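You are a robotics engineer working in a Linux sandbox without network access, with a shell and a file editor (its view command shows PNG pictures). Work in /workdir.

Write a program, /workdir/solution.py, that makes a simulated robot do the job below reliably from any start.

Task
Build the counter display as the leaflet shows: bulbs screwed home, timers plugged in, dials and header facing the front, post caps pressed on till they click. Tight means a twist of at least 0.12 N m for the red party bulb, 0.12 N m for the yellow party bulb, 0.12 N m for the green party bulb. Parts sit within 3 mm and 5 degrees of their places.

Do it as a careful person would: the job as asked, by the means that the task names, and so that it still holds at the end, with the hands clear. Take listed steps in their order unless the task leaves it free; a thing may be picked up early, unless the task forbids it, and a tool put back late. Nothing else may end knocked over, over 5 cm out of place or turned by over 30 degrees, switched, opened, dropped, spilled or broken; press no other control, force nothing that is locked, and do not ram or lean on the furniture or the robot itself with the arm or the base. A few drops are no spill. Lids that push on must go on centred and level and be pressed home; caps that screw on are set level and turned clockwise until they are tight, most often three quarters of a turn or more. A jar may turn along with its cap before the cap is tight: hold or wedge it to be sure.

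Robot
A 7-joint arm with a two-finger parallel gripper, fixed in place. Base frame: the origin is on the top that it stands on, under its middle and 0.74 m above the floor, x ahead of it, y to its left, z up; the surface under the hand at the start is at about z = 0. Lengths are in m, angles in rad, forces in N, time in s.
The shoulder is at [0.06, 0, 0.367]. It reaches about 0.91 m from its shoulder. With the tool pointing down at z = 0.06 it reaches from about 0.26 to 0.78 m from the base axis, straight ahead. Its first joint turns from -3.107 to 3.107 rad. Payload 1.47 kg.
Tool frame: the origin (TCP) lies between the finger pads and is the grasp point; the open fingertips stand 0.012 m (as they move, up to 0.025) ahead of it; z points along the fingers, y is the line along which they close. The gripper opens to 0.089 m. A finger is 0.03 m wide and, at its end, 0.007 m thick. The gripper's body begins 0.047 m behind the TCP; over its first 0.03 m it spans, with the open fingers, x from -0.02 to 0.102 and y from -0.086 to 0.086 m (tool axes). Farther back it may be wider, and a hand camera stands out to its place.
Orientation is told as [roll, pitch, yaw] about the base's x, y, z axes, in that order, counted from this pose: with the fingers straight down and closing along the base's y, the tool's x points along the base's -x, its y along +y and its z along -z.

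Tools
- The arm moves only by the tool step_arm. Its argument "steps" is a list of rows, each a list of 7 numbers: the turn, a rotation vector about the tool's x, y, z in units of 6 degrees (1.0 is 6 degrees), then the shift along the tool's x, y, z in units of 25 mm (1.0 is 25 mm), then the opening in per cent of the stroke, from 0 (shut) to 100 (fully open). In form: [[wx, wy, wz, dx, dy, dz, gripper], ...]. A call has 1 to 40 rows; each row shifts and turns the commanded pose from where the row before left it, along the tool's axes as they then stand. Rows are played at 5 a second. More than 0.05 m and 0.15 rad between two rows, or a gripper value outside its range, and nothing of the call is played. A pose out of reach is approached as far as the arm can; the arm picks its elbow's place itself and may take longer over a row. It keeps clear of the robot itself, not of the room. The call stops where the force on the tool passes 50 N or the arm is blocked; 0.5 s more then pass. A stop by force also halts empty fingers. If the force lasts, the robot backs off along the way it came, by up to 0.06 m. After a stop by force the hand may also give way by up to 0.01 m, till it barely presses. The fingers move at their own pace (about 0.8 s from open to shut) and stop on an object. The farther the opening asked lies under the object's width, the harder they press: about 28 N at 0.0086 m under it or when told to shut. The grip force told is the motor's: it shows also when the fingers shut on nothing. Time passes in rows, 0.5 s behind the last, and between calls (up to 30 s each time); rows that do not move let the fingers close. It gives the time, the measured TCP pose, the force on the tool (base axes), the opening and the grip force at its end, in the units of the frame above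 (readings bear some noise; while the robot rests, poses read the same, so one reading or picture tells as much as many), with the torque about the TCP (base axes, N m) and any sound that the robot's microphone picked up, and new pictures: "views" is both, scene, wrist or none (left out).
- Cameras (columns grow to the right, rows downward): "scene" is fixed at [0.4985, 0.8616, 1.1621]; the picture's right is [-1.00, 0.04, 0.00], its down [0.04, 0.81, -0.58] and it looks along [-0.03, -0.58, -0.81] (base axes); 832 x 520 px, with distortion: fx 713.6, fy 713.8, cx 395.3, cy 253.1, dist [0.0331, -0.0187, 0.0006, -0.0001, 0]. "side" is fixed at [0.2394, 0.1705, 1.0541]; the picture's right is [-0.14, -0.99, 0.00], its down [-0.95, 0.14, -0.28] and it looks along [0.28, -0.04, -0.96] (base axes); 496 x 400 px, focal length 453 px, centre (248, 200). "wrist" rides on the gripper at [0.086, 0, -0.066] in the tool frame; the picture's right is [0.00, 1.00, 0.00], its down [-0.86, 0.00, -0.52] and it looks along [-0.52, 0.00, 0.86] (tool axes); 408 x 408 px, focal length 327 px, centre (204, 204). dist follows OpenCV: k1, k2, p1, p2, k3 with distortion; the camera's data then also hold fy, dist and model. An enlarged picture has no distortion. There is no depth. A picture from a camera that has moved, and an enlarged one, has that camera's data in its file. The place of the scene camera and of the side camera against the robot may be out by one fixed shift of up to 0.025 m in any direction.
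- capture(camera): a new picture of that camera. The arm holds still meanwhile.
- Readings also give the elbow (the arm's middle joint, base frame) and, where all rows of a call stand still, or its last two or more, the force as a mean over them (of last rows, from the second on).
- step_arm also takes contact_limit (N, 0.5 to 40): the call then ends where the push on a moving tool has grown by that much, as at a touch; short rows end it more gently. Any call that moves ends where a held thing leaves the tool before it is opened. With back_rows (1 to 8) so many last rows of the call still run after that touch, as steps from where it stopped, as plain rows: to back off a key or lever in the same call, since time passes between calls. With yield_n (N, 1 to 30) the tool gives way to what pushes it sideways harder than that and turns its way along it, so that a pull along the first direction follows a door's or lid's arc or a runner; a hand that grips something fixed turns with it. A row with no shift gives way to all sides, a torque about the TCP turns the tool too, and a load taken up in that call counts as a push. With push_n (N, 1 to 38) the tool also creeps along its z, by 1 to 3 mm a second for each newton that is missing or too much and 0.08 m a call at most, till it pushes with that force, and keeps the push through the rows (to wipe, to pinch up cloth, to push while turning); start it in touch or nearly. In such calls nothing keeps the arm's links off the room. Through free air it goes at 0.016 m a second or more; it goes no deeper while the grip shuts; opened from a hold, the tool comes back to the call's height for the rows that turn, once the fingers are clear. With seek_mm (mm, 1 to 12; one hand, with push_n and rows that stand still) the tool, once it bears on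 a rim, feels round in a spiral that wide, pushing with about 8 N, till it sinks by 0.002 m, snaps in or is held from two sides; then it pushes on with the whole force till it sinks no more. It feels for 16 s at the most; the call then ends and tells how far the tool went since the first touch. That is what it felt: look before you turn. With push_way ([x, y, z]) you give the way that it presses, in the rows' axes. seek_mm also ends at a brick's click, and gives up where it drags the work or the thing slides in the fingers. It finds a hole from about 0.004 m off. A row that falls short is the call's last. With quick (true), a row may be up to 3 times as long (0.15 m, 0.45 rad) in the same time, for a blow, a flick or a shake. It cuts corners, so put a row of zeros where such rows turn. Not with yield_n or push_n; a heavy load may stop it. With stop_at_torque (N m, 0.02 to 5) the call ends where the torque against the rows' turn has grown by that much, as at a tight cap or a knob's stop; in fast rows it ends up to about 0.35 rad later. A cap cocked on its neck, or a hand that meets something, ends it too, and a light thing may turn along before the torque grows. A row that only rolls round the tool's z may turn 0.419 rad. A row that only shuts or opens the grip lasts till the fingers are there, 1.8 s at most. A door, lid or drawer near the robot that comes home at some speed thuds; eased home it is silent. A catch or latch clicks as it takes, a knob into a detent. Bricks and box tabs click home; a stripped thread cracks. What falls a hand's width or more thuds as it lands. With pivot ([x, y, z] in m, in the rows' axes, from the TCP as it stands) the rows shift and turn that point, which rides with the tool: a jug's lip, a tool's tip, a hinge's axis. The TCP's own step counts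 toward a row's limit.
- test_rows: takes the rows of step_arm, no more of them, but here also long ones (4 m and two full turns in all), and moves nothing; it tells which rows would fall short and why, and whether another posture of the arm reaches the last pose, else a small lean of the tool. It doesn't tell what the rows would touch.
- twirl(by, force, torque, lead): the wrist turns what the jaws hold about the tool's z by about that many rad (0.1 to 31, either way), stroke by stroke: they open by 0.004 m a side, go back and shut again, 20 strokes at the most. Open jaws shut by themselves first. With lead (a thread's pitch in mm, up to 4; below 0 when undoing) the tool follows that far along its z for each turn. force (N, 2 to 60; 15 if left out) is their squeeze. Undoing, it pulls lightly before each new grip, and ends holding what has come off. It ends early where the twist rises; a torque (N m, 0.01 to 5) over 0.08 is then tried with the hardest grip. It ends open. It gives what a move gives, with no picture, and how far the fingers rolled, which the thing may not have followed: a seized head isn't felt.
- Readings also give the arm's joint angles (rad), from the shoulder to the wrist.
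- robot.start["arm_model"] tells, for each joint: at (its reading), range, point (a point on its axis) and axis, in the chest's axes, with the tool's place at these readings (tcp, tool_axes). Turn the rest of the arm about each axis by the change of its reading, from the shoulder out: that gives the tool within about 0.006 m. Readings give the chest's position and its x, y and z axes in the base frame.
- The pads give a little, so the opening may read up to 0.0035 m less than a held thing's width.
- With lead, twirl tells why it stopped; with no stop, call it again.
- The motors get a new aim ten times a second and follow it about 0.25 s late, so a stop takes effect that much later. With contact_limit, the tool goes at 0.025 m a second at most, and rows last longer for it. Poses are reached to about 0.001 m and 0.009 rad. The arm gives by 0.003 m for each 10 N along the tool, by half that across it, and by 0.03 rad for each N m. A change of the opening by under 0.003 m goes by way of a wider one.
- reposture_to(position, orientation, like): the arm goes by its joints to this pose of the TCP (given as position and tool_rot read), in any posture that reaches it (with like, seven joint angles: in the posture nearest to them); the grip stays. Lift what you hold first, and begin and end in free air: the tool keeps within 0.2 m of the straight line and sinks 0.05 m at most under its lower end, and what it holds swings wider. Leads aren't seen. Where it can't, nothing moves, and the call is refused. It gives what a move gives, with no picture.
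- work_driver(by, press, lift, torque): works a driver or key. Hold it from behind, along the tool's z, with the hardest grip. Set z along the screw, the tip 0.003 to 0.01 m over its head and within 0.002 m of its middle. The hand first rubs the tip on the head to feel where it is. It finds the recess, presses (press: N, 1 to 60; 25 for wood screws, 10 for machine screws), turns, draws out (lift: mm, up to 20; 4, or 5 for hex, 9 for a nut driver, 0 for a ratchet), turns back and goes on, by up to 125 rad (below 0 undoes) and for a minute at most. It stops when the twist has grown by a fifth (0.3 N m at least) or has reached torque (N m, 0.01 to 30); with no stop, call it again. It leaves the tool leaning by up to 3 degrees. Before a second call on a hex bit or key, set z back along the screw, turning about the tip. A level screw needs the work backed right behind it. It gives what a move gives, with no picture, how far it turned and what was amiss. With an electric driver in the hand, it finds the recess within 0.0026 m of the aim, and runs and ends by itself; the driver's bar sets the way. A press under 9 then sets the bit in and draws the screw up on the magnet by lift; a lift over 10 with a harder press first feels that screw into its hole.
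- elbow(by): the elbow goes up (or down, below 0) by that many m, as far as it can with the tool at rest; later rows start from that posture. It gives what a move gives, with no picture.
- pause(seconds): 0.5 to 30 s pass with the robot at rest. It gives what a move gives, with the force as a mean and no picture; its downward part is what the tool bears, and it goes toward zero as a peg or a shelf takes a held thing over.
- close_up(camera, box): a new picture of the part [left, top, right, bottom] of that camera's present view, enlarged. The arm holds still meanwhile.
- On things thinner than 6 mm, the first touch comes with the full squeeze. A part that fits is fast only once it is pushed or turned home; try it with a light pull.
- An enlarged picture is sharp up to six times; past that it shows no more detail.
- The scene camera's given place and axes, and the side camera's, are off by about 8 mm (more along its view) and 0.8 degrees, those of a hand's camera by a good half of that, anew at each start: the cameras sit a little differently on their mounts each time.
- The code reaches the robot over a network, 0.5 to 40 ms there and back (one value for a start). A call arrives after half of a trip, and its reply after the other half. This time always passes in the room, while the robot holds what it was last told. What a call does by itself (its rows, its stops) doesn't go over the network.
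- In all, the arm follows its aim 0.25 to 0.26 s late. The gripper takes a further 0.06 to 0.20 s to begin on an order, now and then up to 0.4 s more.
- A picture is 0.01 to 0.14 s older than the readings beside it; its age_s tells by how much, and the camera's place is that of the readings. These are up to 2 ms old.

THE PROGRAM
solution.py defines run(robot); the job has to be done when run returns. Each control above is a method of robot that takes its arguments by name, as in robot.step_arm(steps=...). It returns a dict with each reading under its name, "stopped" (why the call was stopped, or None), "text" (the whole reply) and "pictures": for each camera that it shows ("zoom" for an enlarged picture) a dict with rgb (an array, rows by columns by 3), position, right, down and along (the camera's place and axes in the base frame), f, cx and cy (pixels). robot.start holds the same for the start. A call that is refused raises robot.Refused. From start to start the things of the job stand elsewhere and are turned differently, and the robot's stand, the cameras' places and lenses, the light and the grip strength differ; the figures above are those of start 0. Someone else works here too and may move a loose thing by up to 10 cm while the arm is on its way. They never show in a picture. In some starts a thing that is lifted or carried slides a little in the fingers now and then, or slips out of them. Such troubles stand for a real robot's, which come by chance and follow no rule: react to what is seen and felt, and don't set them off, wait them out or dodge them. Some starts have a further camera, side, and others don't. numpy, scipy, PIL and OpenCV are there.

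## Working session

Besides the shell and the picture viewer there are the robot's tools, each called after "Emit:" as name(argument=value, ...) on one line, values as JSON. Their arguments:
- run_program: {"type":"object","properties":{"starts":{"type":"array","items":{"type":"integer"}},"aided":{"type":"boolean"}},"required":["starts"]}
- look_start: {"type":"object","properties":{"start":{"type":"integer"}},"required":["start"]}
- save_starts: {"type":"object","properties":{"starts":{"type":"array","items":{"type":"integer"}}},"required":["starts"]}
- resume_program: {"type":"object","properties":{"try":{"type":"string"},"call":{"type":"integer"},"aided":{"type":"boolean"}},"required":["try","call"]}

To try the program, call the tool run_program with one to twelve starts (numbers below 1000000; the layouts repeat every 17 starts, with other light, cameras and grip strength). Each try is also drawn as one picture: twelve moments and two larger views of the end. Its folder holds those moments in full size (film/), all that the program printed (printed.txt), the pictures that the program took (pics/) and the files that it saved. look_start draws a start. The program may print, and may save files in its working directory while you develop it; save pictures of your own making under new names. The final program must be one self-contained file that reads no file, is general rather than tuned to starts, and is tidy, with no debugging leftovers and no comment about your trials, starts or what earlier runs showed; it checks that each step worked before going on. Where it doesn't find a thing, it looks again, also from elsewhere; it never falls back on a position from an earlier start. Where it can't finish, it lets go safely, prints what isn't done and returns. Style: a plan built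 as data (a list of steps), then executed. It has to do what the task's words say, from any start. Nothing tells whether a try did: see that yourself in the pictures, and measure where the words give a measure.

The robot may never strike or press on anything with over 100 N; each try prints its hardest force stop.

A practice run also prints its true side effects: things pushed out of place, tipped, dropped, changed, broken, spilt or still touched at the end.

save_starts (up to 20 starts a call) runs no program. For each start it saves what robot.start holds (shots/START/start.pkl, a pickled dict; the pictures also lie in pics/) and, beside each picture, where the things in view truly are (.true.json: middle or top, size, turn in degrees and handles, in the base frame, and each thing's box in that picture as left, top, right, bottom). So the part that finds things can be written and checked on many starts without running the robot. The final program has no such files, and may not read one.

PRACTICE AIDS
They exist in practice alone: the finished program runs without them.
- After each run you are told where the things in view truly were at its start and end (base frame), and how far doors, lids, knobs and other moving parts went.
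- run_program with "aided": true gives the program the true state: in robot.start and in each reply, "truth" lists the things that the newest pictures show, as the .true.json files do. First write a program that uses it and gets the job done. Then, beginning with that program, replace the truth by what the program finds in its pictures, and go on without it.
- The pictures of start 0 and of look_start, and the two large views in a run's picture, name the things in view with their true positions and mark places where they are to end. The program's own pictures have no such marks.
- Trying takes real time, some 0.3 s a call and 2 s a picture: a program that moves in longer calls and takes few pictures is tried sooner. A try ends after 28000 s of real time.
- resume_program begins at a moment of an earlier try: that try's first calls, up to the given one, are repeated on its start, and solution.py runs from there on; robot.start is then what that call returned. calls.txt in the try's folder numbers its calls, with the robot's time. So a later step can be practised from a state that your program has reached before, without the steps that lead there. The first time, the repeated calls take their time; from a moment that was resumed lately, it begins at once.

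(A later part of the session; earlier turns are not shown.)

View /tmp/m.png

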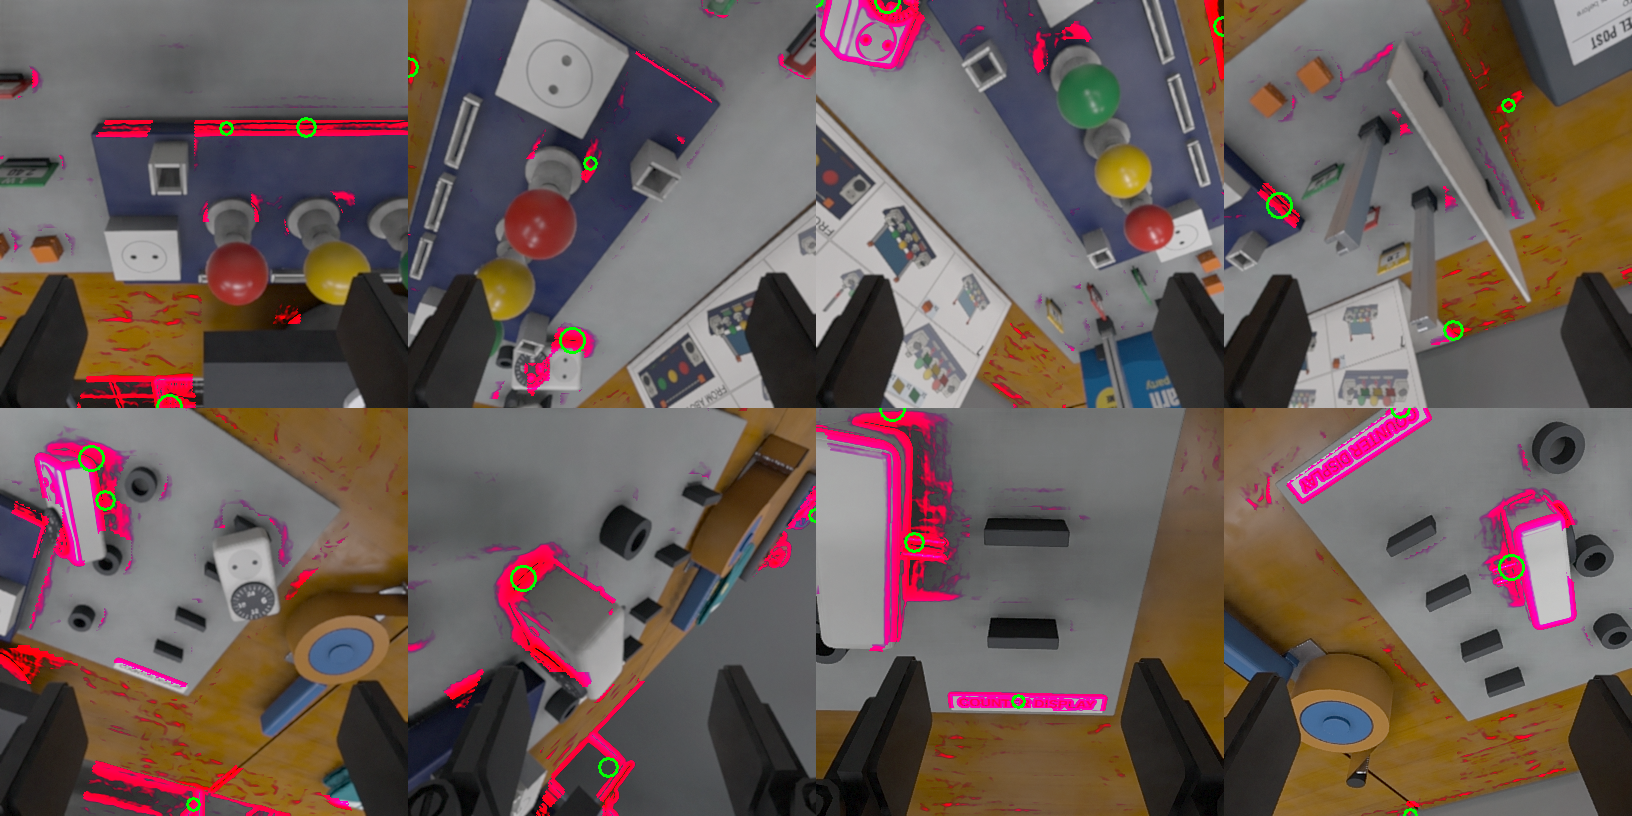

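```bash
cd /workdir && wc -l dev/src/*.py && cat dev/src/00_head.py dev/src/10_kin.py dev/src/20_arm.py
```

```text
   93 dev/src/00_head.py
  149 dev/src/10_kin.py
  106 dev/src/20_arm.py
  268 dev/src/30_vision.py
  104 dev/src/40_kit.py
  302 dev/src/50_parts.py
  176 dev/src/60_cell.py
  354 dev/src/70_eyes.py
  364 dev/src/80_build.py
   48 dev/src/90_main.py
 1964 total
"""Builds the counter display: bulbs, timers, tickets, posts, header and caps.

The kit frame has its origin on the table under the plinth's middle, x to the right as seen from the front,
y to the back and z up.  Poses are 4 x 4 matrices; lengths are in m, angles in rad, forces in N.
"""
import itertools
from dataclasses import dataclass, field

import cv2
import numpy as np
from numpy.linalg import inv, norm
from scipy.ndimage import gaussian_filter1d, map_coordinates
from scipy.spatial.transform import Rotation

DEG = np.pi / 180
X, Y, Z = np.eye(3)


class Trouble(Exception):
    """A step did not work out; it may be tried again."""


class Lost(Trouble):
    """The part has left the fingers."""


# ---------------------------------------------------------------- poses

def pose(shift=(0, 0, 0), turn=(0, 0, 0)):
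    T = np.eye(4)
    T[:3, :3] = Rotation.from_rotvec(turn).as_matrix()
    T[:3, 3] = shift
    return T


def spin(axis, angle):
    return pose(turn=np.multiply(axis, angle))


def turn_of(T):
    return Rotation.from_matrix(T[..., :3, :3]).as_rotvec()


def apply(T, points):
    return np.asarray(points) @ T[:3, :3].T + T[:3, 3]


def unit(v):
    return v / np.maximum(norm(v, axis=-1, keepdims=True), 1e-12)


def raised(T, height):
    return pose(height * Z) @ T


def between(A, B, share):
    T = A @ pose(turn=share * turn_of(inv(A) @ B))
    T[:3, 3] = A[:3, 3] + share * (B[:3, 3] - A[:3, 3])
    return T


def apart(A, B):
    """Distance and angle between two poses."""
    return norm(A[:3, 3] - B[:3, 3]), norm(turn_of(inv(A) @ B))


def is_near(A, B, distance, angle):
    return np.less(apart(A, B), (distance, angle)).all()


def tilt_of(T):
    return np.arccos(np.clip(T[..., 2, 2], -1, 1))


def azimuth(v):
    return np.arctan2(v[1], v[0])


def wrap(angle):
    return (angle + np.pi) % (2 * np.pi) - np.pi


DOWN = spin(Y, np.pi)


def hand_pose(at, side, lean=0.0):
    """Fingers down at a point, the camera towards the azimuth `side`.

    A positive lean turns the hand about its closing line so that the camera rises.
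    """
    return pose(at, (side + np.pi) * Z) @ DOWN @ spin(Y, lean)


# ---------------------------------------------------------------- the robot's body and what it must keep clear of

STROKE = 0.089
CAMERA_IN_TOOL = pose((0.0863, 0, -0.0668)) @ spin(Y, -31.12 * DEG) @ spin(Z, np.pi / 2)


def tip_reach(gap):
    """How far the fingertips stand ahead of the tool's origin at this opening."""
    return np.sqrt(0.055 ** 2 - (gap / 2 - 0.009) ** 2) - 0.030


def grid(xs, ys, zs, radius):
    return [(*centre, radius) for centre in itertools.product(xs, ys, zs)]


def finger_balls(gap):
    tip, half = tip_reach(gap), gap / 2
    return np.array(
        grid((-0.012, -0.004, 0.004, 0.012), (-half - 0.004, half + 0.004), tip - np.arange(0.004, 0.04, 0.007), 0.004)
        + grid((-0.007, 0.007), (-half - 0.011, half + 0.011), (tip - 0.046,), 0.009)
        + grid((-0.004, 0.004), (-half - 0.024, half + 0.024), (tip - 0.061,), 0.011)
        + grid((0,), (-0.052 - half / 2, 0.052 + half / 2), (-0.066,), 0.013))


PALM_BALLS = np.array(
    grid((0,), (-0.033, -0.011, 0.011, 0.033), (-0.068,), 0.023)
    + grid((0,), (-0.025, 0, 0.025), (-0.095, -0.122), 0.033)
    + grid((-0.040,), (-0.008, 0.008), (-0.085, -0.105), 0.019)
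    + [(0.093, 0, -0.079, 0.022), (0.072, 0, -0.102, 0.010), (0.056, 0, -0.114, 0.010),
       (0, 0, -0.160, 0.045), (0, 0, -0.200, 0.047), (0, 0, -0.247, 0.055)])


def hand_balls(gap):
    """The hand as balls (x, y, z, radius) in the tool frame."""
    return np.vstack([finger_balls(gap), PALM_BALLS])


def finger_blocks(gap):
    """The fingers as they hide things from the hand camera."""
    tip = tip_reach(gap)
    return [block((0, side * (gap / 2 + out), tip - back), half) for side in (-1, 1) for out, back, half in (
        (0.004, 0.020, (0.0165, 0.0045, 0.021)), (0.012, 0.040, (0.012, 0.009, 0.017)),
        (0.030, 0.070, (0.018, 0.026, 0.020)))]


def block(centre, half, rounding=0.0):
    """A box with rounded edges; `half` does not include the rounding."""
    return pose(centre), np.array(half, float), rounding


def moved(T, blocks):
    return [(T @ B, half, rounding) for B, half, rounding in blocks]


def clearance(centres, radii, blocks):
    """The least gap between balls (..., n, 3) and blocks."""
    least = np.full(centres.shape[:-2], 1.0)
    for B, half, rounding in blocks:
        out = np.abs((centres - B[:3, 3]) @ B[:3, :3]) - half
        gaps = norm(np.maximum(out, 0), axis=-1) + np.minimum(out.max(-1), 0) - rounding - radii
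        least = np.minimum(least, gaps.min(-1))
    return least


def carried(poses, balls):
    return np.einsum('nij,kj->nki', poses[:, :3, :3], balls[:, :3]) + poses[:, None, :3, 3]


STAND = [block((0, 0.047, 0.085), (0.14, 0.173, 0.015)), block((-0.11, 0.175, 0.7), (0, 0, 0.6), 0.04),
         block((0.06, 0, 0.23), (0, 0, 0.13), 0.06)]


class Chain:
    """Kinematics of the arm, for many postures at a time."""

    def __init__(self, start):
        model, chest = start['arm_model'], np.array(start['chest position'])
        self.at = np.array(model['at'])
        self.low, self.high = np.array(model['range']).T
        self.points = np.array(model['point']) + chest
        self.axes = unit(np.array(model['axis']))
        self.tool = np.eye(4)
        self.tool[:3, :3] = Rotation.from_matrix(np.array(model['tool_axes']).T).as_matrix()
        self.tool[:3, 3] = np.array(model['tcp']) + chest
        self.shoulder = self.points[1]

    def forward(self, q):
        """Tool poses, and a point on each joint's axis with its direction."""
        T = np.tile(np.eye(4), (len(q), 1, 1))
        points, axes = np.zeros((2, len(q), 7, 3))
        for i, (point, axis) in enumerate(zip(self.points, self.axes)):
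            points[:, i] = T[:, :3, :3] @ point + T[:, :3, 3]
            axes[:, i] = T[:, :3, :3] @ axis
            K, angle = np.cross(np.eye(3), axis), (q[:, i] - self.at[i])[:, None, None]
            T[:, :3, :3] = T[:, :3, :3] @ (np.eye(3) + np.sin(angle) * K + (1 - np.cos(angle)) * (K @ K))
            T[:, :3, 3] = points[:, i] - T[:, :3, :3] @ point
        return T @ self.tool, points, axes

    def solve(self, goals, q=None):
        """Postures for the goal poses with the elbow up, or else near the given ones; and which were reached.

        The elbow may be folded a little past its end: in a straight move the arm makes up for that by swinging it out.
        """
        fresh = q is None
        if fresh:
            q = np.tile((0, 0, 0, 2.0, 0, 1.1, 0), (len(goals), 1))
            wrists = goals[:, :3, 3] - 0.27 * goals[:, :3, 2] - self.shoulder
            q[:, 0] = np.arctan2(wrists[:, 1], wrists[:, 0])
            across = self.forward(q)[0][:, :3, :3].transpose(0, 2, 1) @ goals[:, :3, 0, None]
            q[:, 6] = np.arctan2(across[:, 1, 0], across[:, 0, 0])
        q = np.array(q, float)
        for step in range(30):
            easing = fresh and step < 15
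            T, points, axes = self.forward(q)
            turn = Rotation.from_matrix(goals[:, :3, :3] @ T[:, :3, :3].transpose(0, 2, 1)).as_rotvec()
            error = np.hstack([goals[:, :3, 3] - T[:, :3, 3], 0.3 * turn])
            reached = norm(error, axis=1) < 1e-4
            if reached.all() and not easing:
                break
            J = np.concatenate([np.cross(axes, T[:, None, :3, 3] - points), 0.3 * axes], axis=2).transpose(0, 2, 1)
            wish = -easing * q * (0, 0, 0.3, 0, 0.1, 0, 0)
            rest = np.linalg.solve(J @ J.transpose(0, 2, 1) + 1e-4 * np.eye(6), error[..., None] - J @ wish[..., None])
            change = wish + (J.transpose(0, 2, 1) @ rest)[..., 0]
            q += change / np.maximum(np.abs(change).max(1, keepdims=True) / 0.4, 1)
            q[:, :6] = np.clip(q[:, :6], self.low[:6], self.high[:6] + (0, 0, 0, 0.06, 0, 0))
            if fresh:
                q[:, 4] = np.clip(q[:, 4], -1.5, 1.5)
            if easing:
                q[:, 6] = wrap(q[:, 6])
        return q, reached & (np.abs(q[:, 6]) < self.high[6])

    def body(self, q, balls):
        """Centres and radii of the balls that stand for the forearm and for what the tool carries."""
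        T, points, axes = self.forward(q)
        forearm = points[:, 5, None] - axes[:, 4, None] * np.arange(0, 0.31, 0.06)[:, None]
        centres = np.concatenate([forearm, points[:, 3, None], carried(T, balls)], axis=1)
        return centres, np.r_[np.full(7, 0.06), balls[:, 3]]

    def awkwardness(self, q):
        """Grows near the joints' ends, with the elbow or forearm turned out and with the arm or the wrist straight."""
        wrist = self.forward(q)[1][:, 5]
        span = norm(self.points[3] - self.shoulder) + norm(self.points[5] - self.points[3])
        stretch = np.maximum(norm(wrist - self.shoulder, axis=1) - span + 0.03, 0) / 0.03
        folded = np.maximum(q[:, 3] - self.high[3] + 0.2, 0) / 0.2
        rolled = np.maximum(np.abs(q[:, 6]) - 0.8 * self.high[6], 0) / (0.2 * self.high[6])
        straight = np.maximum(0.25 - np.abs(q[:, 5]), 0) / 0.25
        return 2 * stretch ** 2 + folded ** 2 + 2 * rolled ** 2 + straight ** 2 + 0.2 * q[:, 2] ** 2 + 0.1 * q[:, 4] ** 2


# ---------------------------------------------------------------- moving the arm

NO_LOAD = np.zeros((0, 4))


class Arm:
    """Drives the robot and keeps its latest readings."""

    def __init__(self, robot):
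        self.robot = robot
        self.chain = Chain(robot.start)
        self.opening = STROKE
        self.load = NO_LOAD
        self.width = 0.0
        self.clicked = False
        self.note(robot.start)

    def note(self, reply):
        self.tool = pose(reply['position'], Rotation.from_euler('xyz', reply['tool_rot']).as_rotvec()) @ DOWN
        self.q = np.array(reply['joint angles'])
        self.gap = reply['finger_gap']
        self.force = np.array(reply.get('mean force', reply['force']))
        self.twist = reply['ft_torque'][2]
        self.stopped = reply['stopped']
        self.clicked |= any(sound in str(reply.get('heard')) for sound in ('snap', 'click'))
        if self.gap < 0.55 * self.width:
            raise Lost('the part has left the fingers')

    def balls(self):
        return np.vstack([hand_balls(max(self.gap, self.opening)), self.load])

    def rows(self, goals, pace=0.04, turn=0.13):
        """Rows that lead from the present pose through the goals, with at most `pace` and `turn` a row."""
        rows, here = [], self.tool
        for goal in goals:
            distance, angle = apart(here, goal)
            count, start = max(1, int(np.ceil(max(distance / pace, angle / turn)))), here
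            for i in range(count):
                there = between(start, goal, (i + 1) / count)
                step, here = inv(here) @ there, there
                rows.append([*(turn_of(step) / (6 * DEG)).tolist(), *(step[:3, 3] / 0.025).tolist(), self.per_cent()])
        return rows

    def per_cent(self):
        return float(np.clip(100 * self.opening / STROKE, 0, 100))

    def still(self, count=1):
        return [[0, 0, 0, 0, 0, 0, self.per_cent()]] * count

    def roll(self, angle, pace):
        """Rows that turn the hand about its own axis."""
        count = int(np.ceil(abs(angle) / pace))
        return [[0, 0, angle / count / (6 * DEG), 0, 0, 0, self.per_cent()]] * count

    def play(self, rows, **options):
        """Plays rows; True if they ran to their end."""
        for first in range(0, len(rows), 40):
            self.note(self.robot.step_arm(steps=rows[first:first + 40], **options))
            if self.stopped:
                return False
        return True

    def move(self, *goals, pace=0.04, turn=0.13, **options):
        return self.play(self.rows(goals, pace, turn), **options)

    def glide(self, *goals, pace=0.03):
        """A move through free air."""
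        if not self.move(*goals, pace=pace):
            raise Trouble(f'the arm was stopped on its way: {self.stopped}')

    def can_reach(self, goal):
        text = self.robot.test_rows(steps=self.rows([goal], 4, 4))['text']
        return 'every row is in reach' in text or 'another posture of the arm reaches' in text

    def set_opening(self, opening):
        self.opening, self.width = opening, 0.0
        self.play(self.still())

    def picture(self, box=None):
        """A picture of the hand camera.  Its place also gives the tool's pose, more exactly than the readings do."""
        if box is None:
            picture = self.robot.capture(camera='wrist')['pictures']['wrist']
        else:
            picture = self.robot.close_up(camera='wrist', box=box)['pictures']['zoom']
        self.tool = camera_pose(picture) @ inv(CAMERA_IN_TOOL)
        return picture

    def reposture(self, q):
        """Goes to a posture by the joints; False if the robot refuses to."""
        goal = self.chain.forward(q[None])[0][0]
        orientation = Rotation.from_matrix((goal @ DOWN)[:3, :3]).as_euler('xyz')
        try:
            self.note(self.robot.reposture_to(position=goal[:3, 3].tolist(), orientation=orientation.tolist(),
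                                              like=q.tolist()))
        except self.robot.Refused:
            return False
        if self.stopped:
            raise Trouble(f'the arm was stopped on its way: {self.stopped}')
        return True


def camera_pose(picture):
    axes = np.array([picture['right'], picture['down'], picture['along']]).T
    return pose(picture['position'], Rotation.from_matrix(axes).as_rotvec())
```

```bash
cd /workdir && cat dev/src/30_vision.py dev/src/40_kit.py
```

```text
# ---------------------------------------------------------------- fitting shapes to pictures

BRIGHT = np.ones(3) / 3


class View:
    """A picture, its camera, and the blocks that may stand between the camera and what it looks at."""

    def __init__(self, picture, mount=np.eye(4), balance=1.0):
        self.rgb = (picture['rgb'] * balance).astype(np.float32)
        self.size = np.array(self.rgb.shape[1::-1])
        self.given = camera_pose(picture)
        self.pose = self.given @ mount
        self.focal = np.array([picture['f'], picture.get('fy', picture['f'])])
        self.centre = np.array([picture['cx'], picture['cy']]) - 0.5
        self.bend = np.array(picture.get('dist', (0.0, 0.0)))[:2]
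        self.screens = []

    def pixels(self, points):
        """Where points given in the camera's frame show."""
        flat = points[..., :2] / np.maximum(points[..., 2:], 1e-3)
        r2 = np.minimum((flat * flat).sum(-1, keepdims=True), 1)
        return self.centre + self.focal * flat * (1 + self.bend[0] * r2 + self.bend[1] * r2 * r2)

    def project(self, points):
        return self.pixels(apply(inv(self.pose), points))

    def on_level(self, pixels, height):
        """The points at that height which show at the pixels."""
        flat = (np.asarray(pixels) - self.centre) / self.focal
        r2 = (flat * flat).sum(-1, keepdims=True)
        rays = np.concatenate([flat / (1 + self.bend[0] * r2 + self.bend[1] * r2 * r2), np.ones_like(r2)], axis=-1)
        eye, rays = self.pose[:3, 3], rays @ self.pose[:3, :3].T
        return eye + rays * (height - eye[2]) / np.minimum(rays[..., 2:], -1e-3)

    def inside(self, pixels, border=1):
        return ((pixels >= border) & (pixels <= self.size - 1 - border)).all(-1)

    def colours(self, pixels):
        flat = pixels.reshape(len(pixels), -1, 2).astype(np.float32)
        found = cv2.remap(self.rgb, flat, None, cv2.INTER_LINEAR, borderMode=cv2.BORDER_REPLICATE)
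        return found.reshape(*pixels.shape[:-1], 3)

    def look_up(self, image, points):
        """Values of a one-channel image at points of the base frame; 0 outside the picture."""
        pixels = self.project(points)
        column, row = np.moveaxis(np.clip(np.rint(pixels), 0, self.size - 1).astype(int), -1, 0)
        return image[row, column] * self.inside(pixels)

    def sees(self, points):
        return self.inside(self.project(points), 3) & ~screened(self.pose[:3, 3], points, self.screens)

    def box_around(self, points, border=6):
        """A box for close_up that holds the points."""
        pixels = self.project(points)
        low, high = pixels.min(0) - border, pixels.max(0) + border
        half = np.minimum(self.size * max(((high - low) / self.size).max(), 1 / 6), self.size) / 2
        middle = np.clip((low + high) / 2, half, self.size - half)
        return np.rint(np.r_[middle - half, middle + half]).astype(int).tolist()


def screened(eye, points, blocks):
    """Which of the points are hidden from the eye by a block."""
    hidden = np.zeros(len(points), bool)
    for B, half, rounding in blocks:
        origin, ways = apply(inv(B), eye), (points - eye) @ B[:3, :3]
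        ways = np.where(np.abs(ways) < 1e-9, 1e-9, ways)
        near, far = np.sort([(-half - rounding - origin) / ways, (half + rounding - origin) / ways], axis=0)
        hidden |= np.maximum(near.max(1), 0) < np.minimum(far.min(1), 1 - 0.002 / norm(ways, axis=1))
    return hidden


# An edge is a row of 13 numbers: a point, the edge's direction there, a direction that leads out of the shape, the
# mix of red, green and blue that is stronger inside than outside, and 1 if that mix may just as well be weaker.
NO_EDGES = np.zeros((0, 13))


def edges(points, along, outward, mix, either=0):
    count = len(points)
    return np.hstack([np.broadcast_to(part, (count, width))
                      for part, width in ((points, 3), (along, 3), (outward, 3), (mix, 3), (either, 1))])


def line(a, b, outward, mix, count, trim=0.12, either=0):
    a, b = np.array(a, float), np.array(b, float)
    return edges(a + np.linspace(trim, 1 - trim, count)[:, None] * (b - a), unit(b - a), outward, mix, either)


def ring(centre, radius, mix, count, normal=Z, either=0):
    first = unit(np.cross(normal, X if abs(normal[0]) < 0.9 else Y))
    angles = np.arange(count)[:, None] * 2 * np.pi / count
    outward = np.cos(angles) * first + np.sin(angles) * np.cross(normal, first)
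    return edges(np.add(centre, radius * outward), np.cross(normal, outward), outward, mix, either)


def frame(centre, half_x, half_y, mix, count, trim=0.15):
    """The four sides of a level rectangle."""
    return np.vstack([line(np.add(centre, out - along), np.add(centre, out + along), unit(out), mix, count, trim)
                      for out, along in ((half_x * X, half_y * Y), (-half_x * X, half_y * Y),
                                         (half_y * Y, half_x * X), (-half_y * Y, half_x * X))])


def skyline(rim, eye):
    """Those edges of a top face whose side wall is turned away from the eye."""
    return rim[((rim[:, :3] - eye) * rim[:, 6:9]).sum(1) > -0.01]


def near_side(rim, eye):
    return rim[(unit(eye - rim[:, :3]) * rim[:, 6:9]).sum(1) > 0.1]


def ball_outline(centre, radius, eye, mix, count):
    way, distance = unit(eye - centre), norm(eye - centre)
    return ring(centre + way * radius ** 2 / distance, radius * np.sqrt(1 - (radius / distance) ** 2), mix, count, way)


def cone_outline(foot, head, eye, mix, count, either=0):
    """The two flanks of a cone round the z axis, given by its height and radius at either end."""
    (z0, r0), (z1, r1) = foot, head
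    slope = (r1 - r0) / (z1 - z0)
    share = (r0 + slope * (eye[2] - z0)) / max(norm(eye[:2]), 1e-6)
    if abs(share) >= 1:
        return NO_EDGES
    sides = [apply(spin(Z, azimuth(eye) + way * np.arccos(share)), X) for way in (-1, 1)]
    return np.vstack([line(r0 * side + z0 * Z, r1 * side + z1 * Z, side - slope * Z, mix, count, either=either)
                      for side in sides])


def placed(T, shape):
    return np.hstack([apply(T, shape[:, :3]), shape[:, 3:6] @ T[:3, :3].T, shape[:, 6:9] @ T[:3, :3].T, shape[:, 9:]])


def box_outline(centre, half, eye, mix, spacing, rounding=0.0, either=0):
    """The silhouette of a box; `half` includes the rounding."""
    found, axes, half = [NO_EDGES], np.eye(3), np.array(half, float)
    for i, j, k in ((0, 1, 2), (1, 2, 0), (2, 0, 1)):
        for a, b in itertools.product((-1, 1), repeat=2):
            corner = np.add(centre, a * (half[j] - rounding) * axes[j] + b * (half[k] - rounding) * axes[k])
            way = eye - corner
            if (a * way[j] > rounding) != (b * way[k] > rounding):
                outward = unit(np.cross(axes[i], way))
                outward *= np.sign(outward @ (a * axes[j] + b * axes[k]))
                middle, reach = corner + rounding * outward, (half[i] - rounding) * axes[i]
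                count = int(np.clip(2 * half[i] / spacing, 2, 24))
                found.append(line(middle - reach, middle + reach, outward, mix, count, max(0.3 / count, 0.04), either))
    return np.vstack(found)


def edge_pixels(view, shape, T):
    """Pixels of the edges of a shape that stands at T in the camera's frame, and their outward normals."""
    at = view.pixels(apply(T, shape[:, :3]))
    along = view.pixels(apply(T, shape[:, :3] + 1e-4 * shape[:, 3:6])) - at
    outward = view.pixels(apply(T, shape[:, :3] + 1e-4 * shape[:, 6:9])) - at
    normals = unit(along[:, ::-1] * (1, -1))
    return at, normals * np.sign((normals * outward).sum(1))[:, None]


def contrasts(view, shape, at, normals, reach):
    """How strong an edge of the right kind is at each offset along the normals."""
    step = max(0.5, reach / 16)
    count = int(np.ceil(reach / step)) + 4
    offsets = np.arange(-count, count + 1) * step
    spots = at[:, None, None] + offsets[:, None, None] * normals[:, None, None] \
        + np.array([-1.2, 0, 1.2])[:, None] * (normals[:, ::-1] * (1, -1))[:, None, None]
    colours = view.colours(spots).mean(2)
    slope = -gaussian_filter1d(np.einsum('nkc,nc->nk', colours, shape[:, 9:12]), 1.6, axis=1, order=1) / step
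    slope = np.where(shape[:, 12:] > 0, np.abs(slope), slope) * view.inside(spots[:, :, 1])
    level = 12 + colours.mean((1, 2))[:, None]
    return offsets[3:-3], (slope * max(1, step) / level)[:, 3:-3]


def best_shift(view, shape, at, normals, reach, steps=14):
    """The shift of the whole outline, in pixels, that lays it best on the picture's edges, and how well."""
    step = max(1.0, reach / steps)
    span = np.arange(-reach, reach + step / 2, step)
    shifts = np.stack(np.meshgrid(span, span), -1).reshape(-1, 2)
    spots, across = at[:, None] + shifts, (1.0 + step / 2) * normals[:, None]
    inner, outer = view.colours(spots - across), view.colours(spots + across)
    step_down = np.einsum('nkc,nc->nk', inner - outer, shape[:, 9:12]) / (12 + (inner + outer).mean(-1) / 2)
    step_down = np.where(shape[:, 12:] > 0, np.abs(step_down), step_down) * view.inside(spots)
    scores = np.clip(step_down, -0.1, 0.25).mean(0)
    return shifts[scores.argmax()], scores.max()


def match_edges(view, outline, T, reach, slide=0.0):
    """Visible edge points of a shape at T in the camera's frame, their matches in the picture, and which are good."""
    shape = outline(inv(T)[:3, 3])
    shape = shape[view.sees(apply(view.pose @ T, shape[:, :3]))]
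    if len(shape) < 4:
        return np.zeros((0, 3)), np.zeros((0, 2)), np.zeros((0, 2)), np.zeros(0, bool)
    at, normals = edge_pixels(view, shape, T)
    scale = view.focal[0] / np.median(apply(T, shape[:, :3])[:, 2])
    if slide:
        at = at + best_shift(view, shape, at, normals, slide * scale)[0]
    offsets, strength = contrasts(view, shape, at, normals, max(1.5, reach * scale))
    peaks = (strength[:, 1:-1] >= strength[:, :-2]) & (strength[:, 1:-1] >= strength[:, 2:])
    best = (strength[:, 1:-1] * peaks * (1 - 0.5 * (offsets[1:-1] / offsets[-1]) ** 2)).argmax(1)
    rows = np.arange(len(best))
    before, top, after = (strength[rows, best + i] for i in range(3))
    fraction = np.clip(0.5 * (before - after) / np.minimum(before - 2 * top + after, -1e-9), -0.5, 0.5)
    offset = offsets[best + 1] + fraction * (offsets[1] - offsets[0])
    return shape[:, :3], at + offset[:, None] * normals, normals, peaks[rows, best] & (top > 0.015)


@dataclass
class Fit:
    """Fitted parameters, the number of edges in view, and how many of them the pictures bear out."""
    values: np.ndarray
    tried: int
    count: int

    @property
    def support(self):
        return self.count / max(self.tried, 1)

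    @property
    def merit(self):
        return self.count * self.support


def fit(terms, spread, reaches, slide=0.0):
    """Parameters, starting from zero with the given spread, that lay outlines on pictures.

    A term is a view, an outline, and a function from the parameters to the shape's pose in that camera's frame.
    """
    spread = np.array(spread, float)
    values, tweak = np.zeros(len(spread)), np.eye(len(spread)) * 1e-6
    for turn, reach in enumerate(reaches):
        matches = [match_edges(view, outline, place(values), reach, slide if turn == 0 else 0)
                   for view, outline, place in terms]
        good = np.concatenate([match[3] for match in matches])
        metres = np.concatenate([apply(place(values), match[0])[:, 2] / view.focal[0]
                                 for (view, _, place), match in zip(terms, matches)])
        noise = np.hypot(0.3, 6e-5 / metres)

        def misses(trial):
            return np.concatenate([((view.pixels(apply(place(trial), points)) - found) * normals).sum(1)
                                   for (view, _, place), (points, found, normals, _) in zip(terms, matches)])

        miss = misses(values)
        slopes = np.array([misses(values + change) - miss for change in tweak]).T * 1e6
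        step = np.zeros(len(spread))
        for softness in ((8, 3, 1, 1) if turn == 0 and slide else (2, 1, 1, 1)):
            weights = good / noise ** 2 / (1 + ((miss + slopes @ step) / softness / (noise + 0.2 * reach / metres)) ** 2)
            normal = (slopes.T * weights) @ slopes + np.diag(spread ** -2)
            step = -np.linalg.solve(normal, (slopes.T * weights) @ miss + values / spread ** 2)
        values = values + step
    close = good & (np.abs(miss + slopes @ step) < 3 * noise)
    return Fit(values, len(close), int(close.sum()))


def nudge(values):
    return pose(values[:3], values[3:6])


def fit_pose(views, outline, guess, shift, turn, reaches, slide=0.0, pivot=None):
    """The pose near the guess that fits the views; `shift` and `turn` are its spreads in the pivot's frame."""
    pivot = guess if pivot is None else pivot
    rest = inv(pivot) @ guess
    terms = [(view, outline, lambda values, seen=inv(view.pose) @ pivot: seen @ nudge(values) @ rest) for view in views]
    result = fit(terms, np.r_[np.broadcast_to(shift, 3), np.broadcast_to(turn, 3)], reaches, slide)
    return pivot @ nudge(result.values) @ rest, result


def ramp(values, low, high):
    return np.clip((values - low) / (high - low), 0, 1)


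# ---------------------------------------------------------------- the plinth and the kit board, in the kit frame

BOARD_TOP, PLINTH_TOP = 0.009, 0.035
LAMPS = [np.array((x, 0.005, 0.0635)) for x in (-0.072, 0, 0.072)]
OUTLETS = [np.array((x, -0.022, 0.057)) for x in (-0.148, 0.148)]
SLOTS = [np.array((x, -0.066, 0.0442)) for x in (-0.072, 0, 0.072)]
SLEEVES = [np.array((x, 0.066, 0.070)) for x in (-0.12, 0.12)]


def standing(top, half_x, half_y, foot=0.0):
    return block((top[0], top[1], (top[2] + foot) / 2), (half_x, half_y, (top[2] - foot) / 2))


FITTINGS = ([standing(top, 0.013, 0.013) for top in LAMPS] + [standing(top, 0.03, 0.03) for top in OUTLETS]
            + [standing(top, 0.0286, 0.0051) for top in SLOTS] + [standing(top, 0.0123, 0.0123) for top in SLEEVES])
PLINTH = FITTINGS + [standing((0, 0, PLINTH_TOP), 0.18, 0.085)]
BOARD = ([standing((0, 0.07, BOARD_TOP), 0.43, 0.165)]
         + [standing((0.245, y, 0.031), 0.013, 0.013) for y in (-0.02, 0.07, 0.16)]
         + [standing((0.36, y + dy, 0.031), 0.024, 0.004) for y in (0.015, 0.145) for dy in (-0.03, 0.03)]
         + [standing((-0.325, y, 0.031), 0.013, 0.013) for y in (0.03, 0.13)]
         + [standing((-0.245, y, 0.017), 0.015, 0.005) for y in (0.045, 0.115, 0.185)]
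         + [standing((-0.395, y, 0.029), 0.006, 0.015) for y in (0.02, 0.16)])
# The leaflet, the wall, and room for whatever lies on the bench beyond the board's ends.
BACKDROP = [(pose((0, 0.335, 0.125), -32 * DEG * X), np.array((0.215, 0.012, 0.17)), 0.0),
            block((0, 0.66, 0.5), (2, 0.2, 0.6)), standing((0.67, 0.07, 0.06), 0.2, 0.2),
            standing((-0.68, 0.07, 0.08), 0.2, 0.2)]

PLINTH_RIMS = np.vstack(
    [frame(top, 0.03, 0.03, BRIGHT, 8) for top in OUTLETS]
    + [frame(top, 0.0286, 0.0051, BRIGHT, 5, 0.25) for top in SLOTS]
    + [frame(top, 0.0123, 0.0123, BRIGHT, 5, 0.25) for top in SLEEVES]
    + [ring(top, 0.015, BRIGHT, 24) for top in LAMPS]
    + [ring((*top[:2], 0.040), 0.022, BRIGHT, 20) for top in LAMPS]
    + [frame((0, 0, PLINTH_TOP - 0.0005), 0.18, 0.085, -BRIGHT, 10, 0.05)])
PLINTH_HOLES = np.vstack([ring(top, 0.00745, -BRIGHT, 16) for top in LAMPS]
                         + [ring(top + x * X, 0.0029, -BRIGHT, 10) for top in OUTLETS for x in (-0.0095, 0.0095)])


def plinth_outline(eye):
    shape = np.vstack([skyline(PLINTH_RIMS, eye), PLINTH_HOLES])
    return shape[~screened(eye, shape[:, :3] + 0.001 * Z, FITTINGS)]


WHITE_SPOTS = np.array([top + (x, y, 0) for top in OUTLETS for x in (-0.02, 0.02) for y in (-0.02, 0, 0.02)]
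                       + [top + (x, 0, -0.008) for top in LAMPS for x in (-0.01, 0.01)]
                       + [top - 0.012 * Z for top in SLEEVES for _ in range(2)])
BLUE_SPOTS = np.array([(x, y, PLINTH_TOP) for x, y in itertools.chain(
    itertools.product((-0.09, -0.045, 0, 0.045, 0.09), (-0.042, 0.05, 0.074)),
    itertools.product((-0.166, 0.166), (-0.072, 0.04, 0.072)))])
BOARD_SPOTS = np.array([(x, y, 0.02) for x, y in itertools.chain(
    itertools.product((-0.15, -0.075, 0, 0.075, 0.15), (-0.11, 0.11)),
    itertools.product((-0.205, 0.205), (-0.06, 0, 0.06)))])


def plinth_guesses(view, count=4):
    """The likeliest poses of the kit, judged by the plinth's blue top and white fittings."""
    rgb = cv2.GaussianBlur(view.rgb, (0, 0), max(1.0, 0.003 * view.focal[0] / view.pose[2, 3]))
    blue = ramp((rgb[..., 2] - rgb[..., :2].max(-1)) / (rgb[..., 2] + 10), 0.06, 0.2)
    light = np.log(rgb.min(-1) + 5)
    white = ramp(light, *np.percentile(light, (35, 97)))
    span = np.arange(-0.9, 0.9, 0.008)
    places = np.stack(np.meshgrid(span, span, [0.0]), -1).reshape(-1, 3)
    around = np.array([(x, y, PLINTH_TOP) for x in (-0.05, 0, 0.05) for y in (-0.05, 0, 0.05)])
    blueness = view.look_up(blue, places[:, None] + around).mean(1)
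    places = places[np.argsort(-blueness)[:min(1500, max(1, (blueness > 0.25).sum()))]]
    angles, scores = np.arange(0, 360, 4) * DEG, []
    for angle in angles:
        def mean(image, spots):
            return view.look_up(image, places[:, None] + apply(spin(Z, angle), spots)).mean(1)
        scores.append(mean(blue - 0.5 * white, BLUE_SPOTS) + mean(white - blue, WHITE_SPOTS) - mean(blue, BOARD_SPOTS))
    scores, guesses = np.array(scores), []
    for _ in range(count):
        i, j = np.unravel_index(scores.argmax(), scores.shape)
        guesses.append(pose(places[j], angles[i] * Z))
        scores[np.ix_(np.abs(wrap(angles - angles[i])) < 0.3, norm(places - places[j], axis=1) < 0.04)] = -9
    return guesses


def find_plinth(view):
    """The kit's pose as one view shows it, or None."""
    fits = [fit_pose([view], plinth_outline, guess, (0.02, 0.02, 0.01), (0.01, 0.01, 0.1),
                     (0.007, 0.005, 0.003, 0.002, 0.001), slide=0.012) for guess in plinth_guesses(view)]
    found, result = max(fits, key=lambda pair: pair[1].count)
    if result.support < 0.35 or result.count < 80:
        return None
    level = view.on_level(view.project(apply(found, 0.05 * Z)), 0.05)
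    return pose((*level[:2], 0), azimuth(found[:, 0]) * Z)


def calibrate(views, kit, mount, kit_spread, mount_spread, slide):
    """Refines the kit's pose and a camera's mount together, from pictures of the plinth."""
    terms = [(view, plinth_outline, lambda values, given=view.given:
              inv(given @ mount @ nudge(values[6:])) @ kit @ nudge(values)) for view in views]
    result = fit(terms, np.r_[kit_spread, mount_spread], (0.004, 0.003, 0.002, 0.001, 0.0006, 0.0006), slide)
    return kit @ nudge(result.values), mount @ nudge(result.values[6:]), result


def white_balance(view, kit):
    """Gains that turn the outlets' tops a neutral white."""
    spots = apply(kit, WHITE_SPOTS[:12])
    white = np.median(view.colours(view.project(spots[view.sees(spots)])), axis=0)
    return white.mean() / white
```

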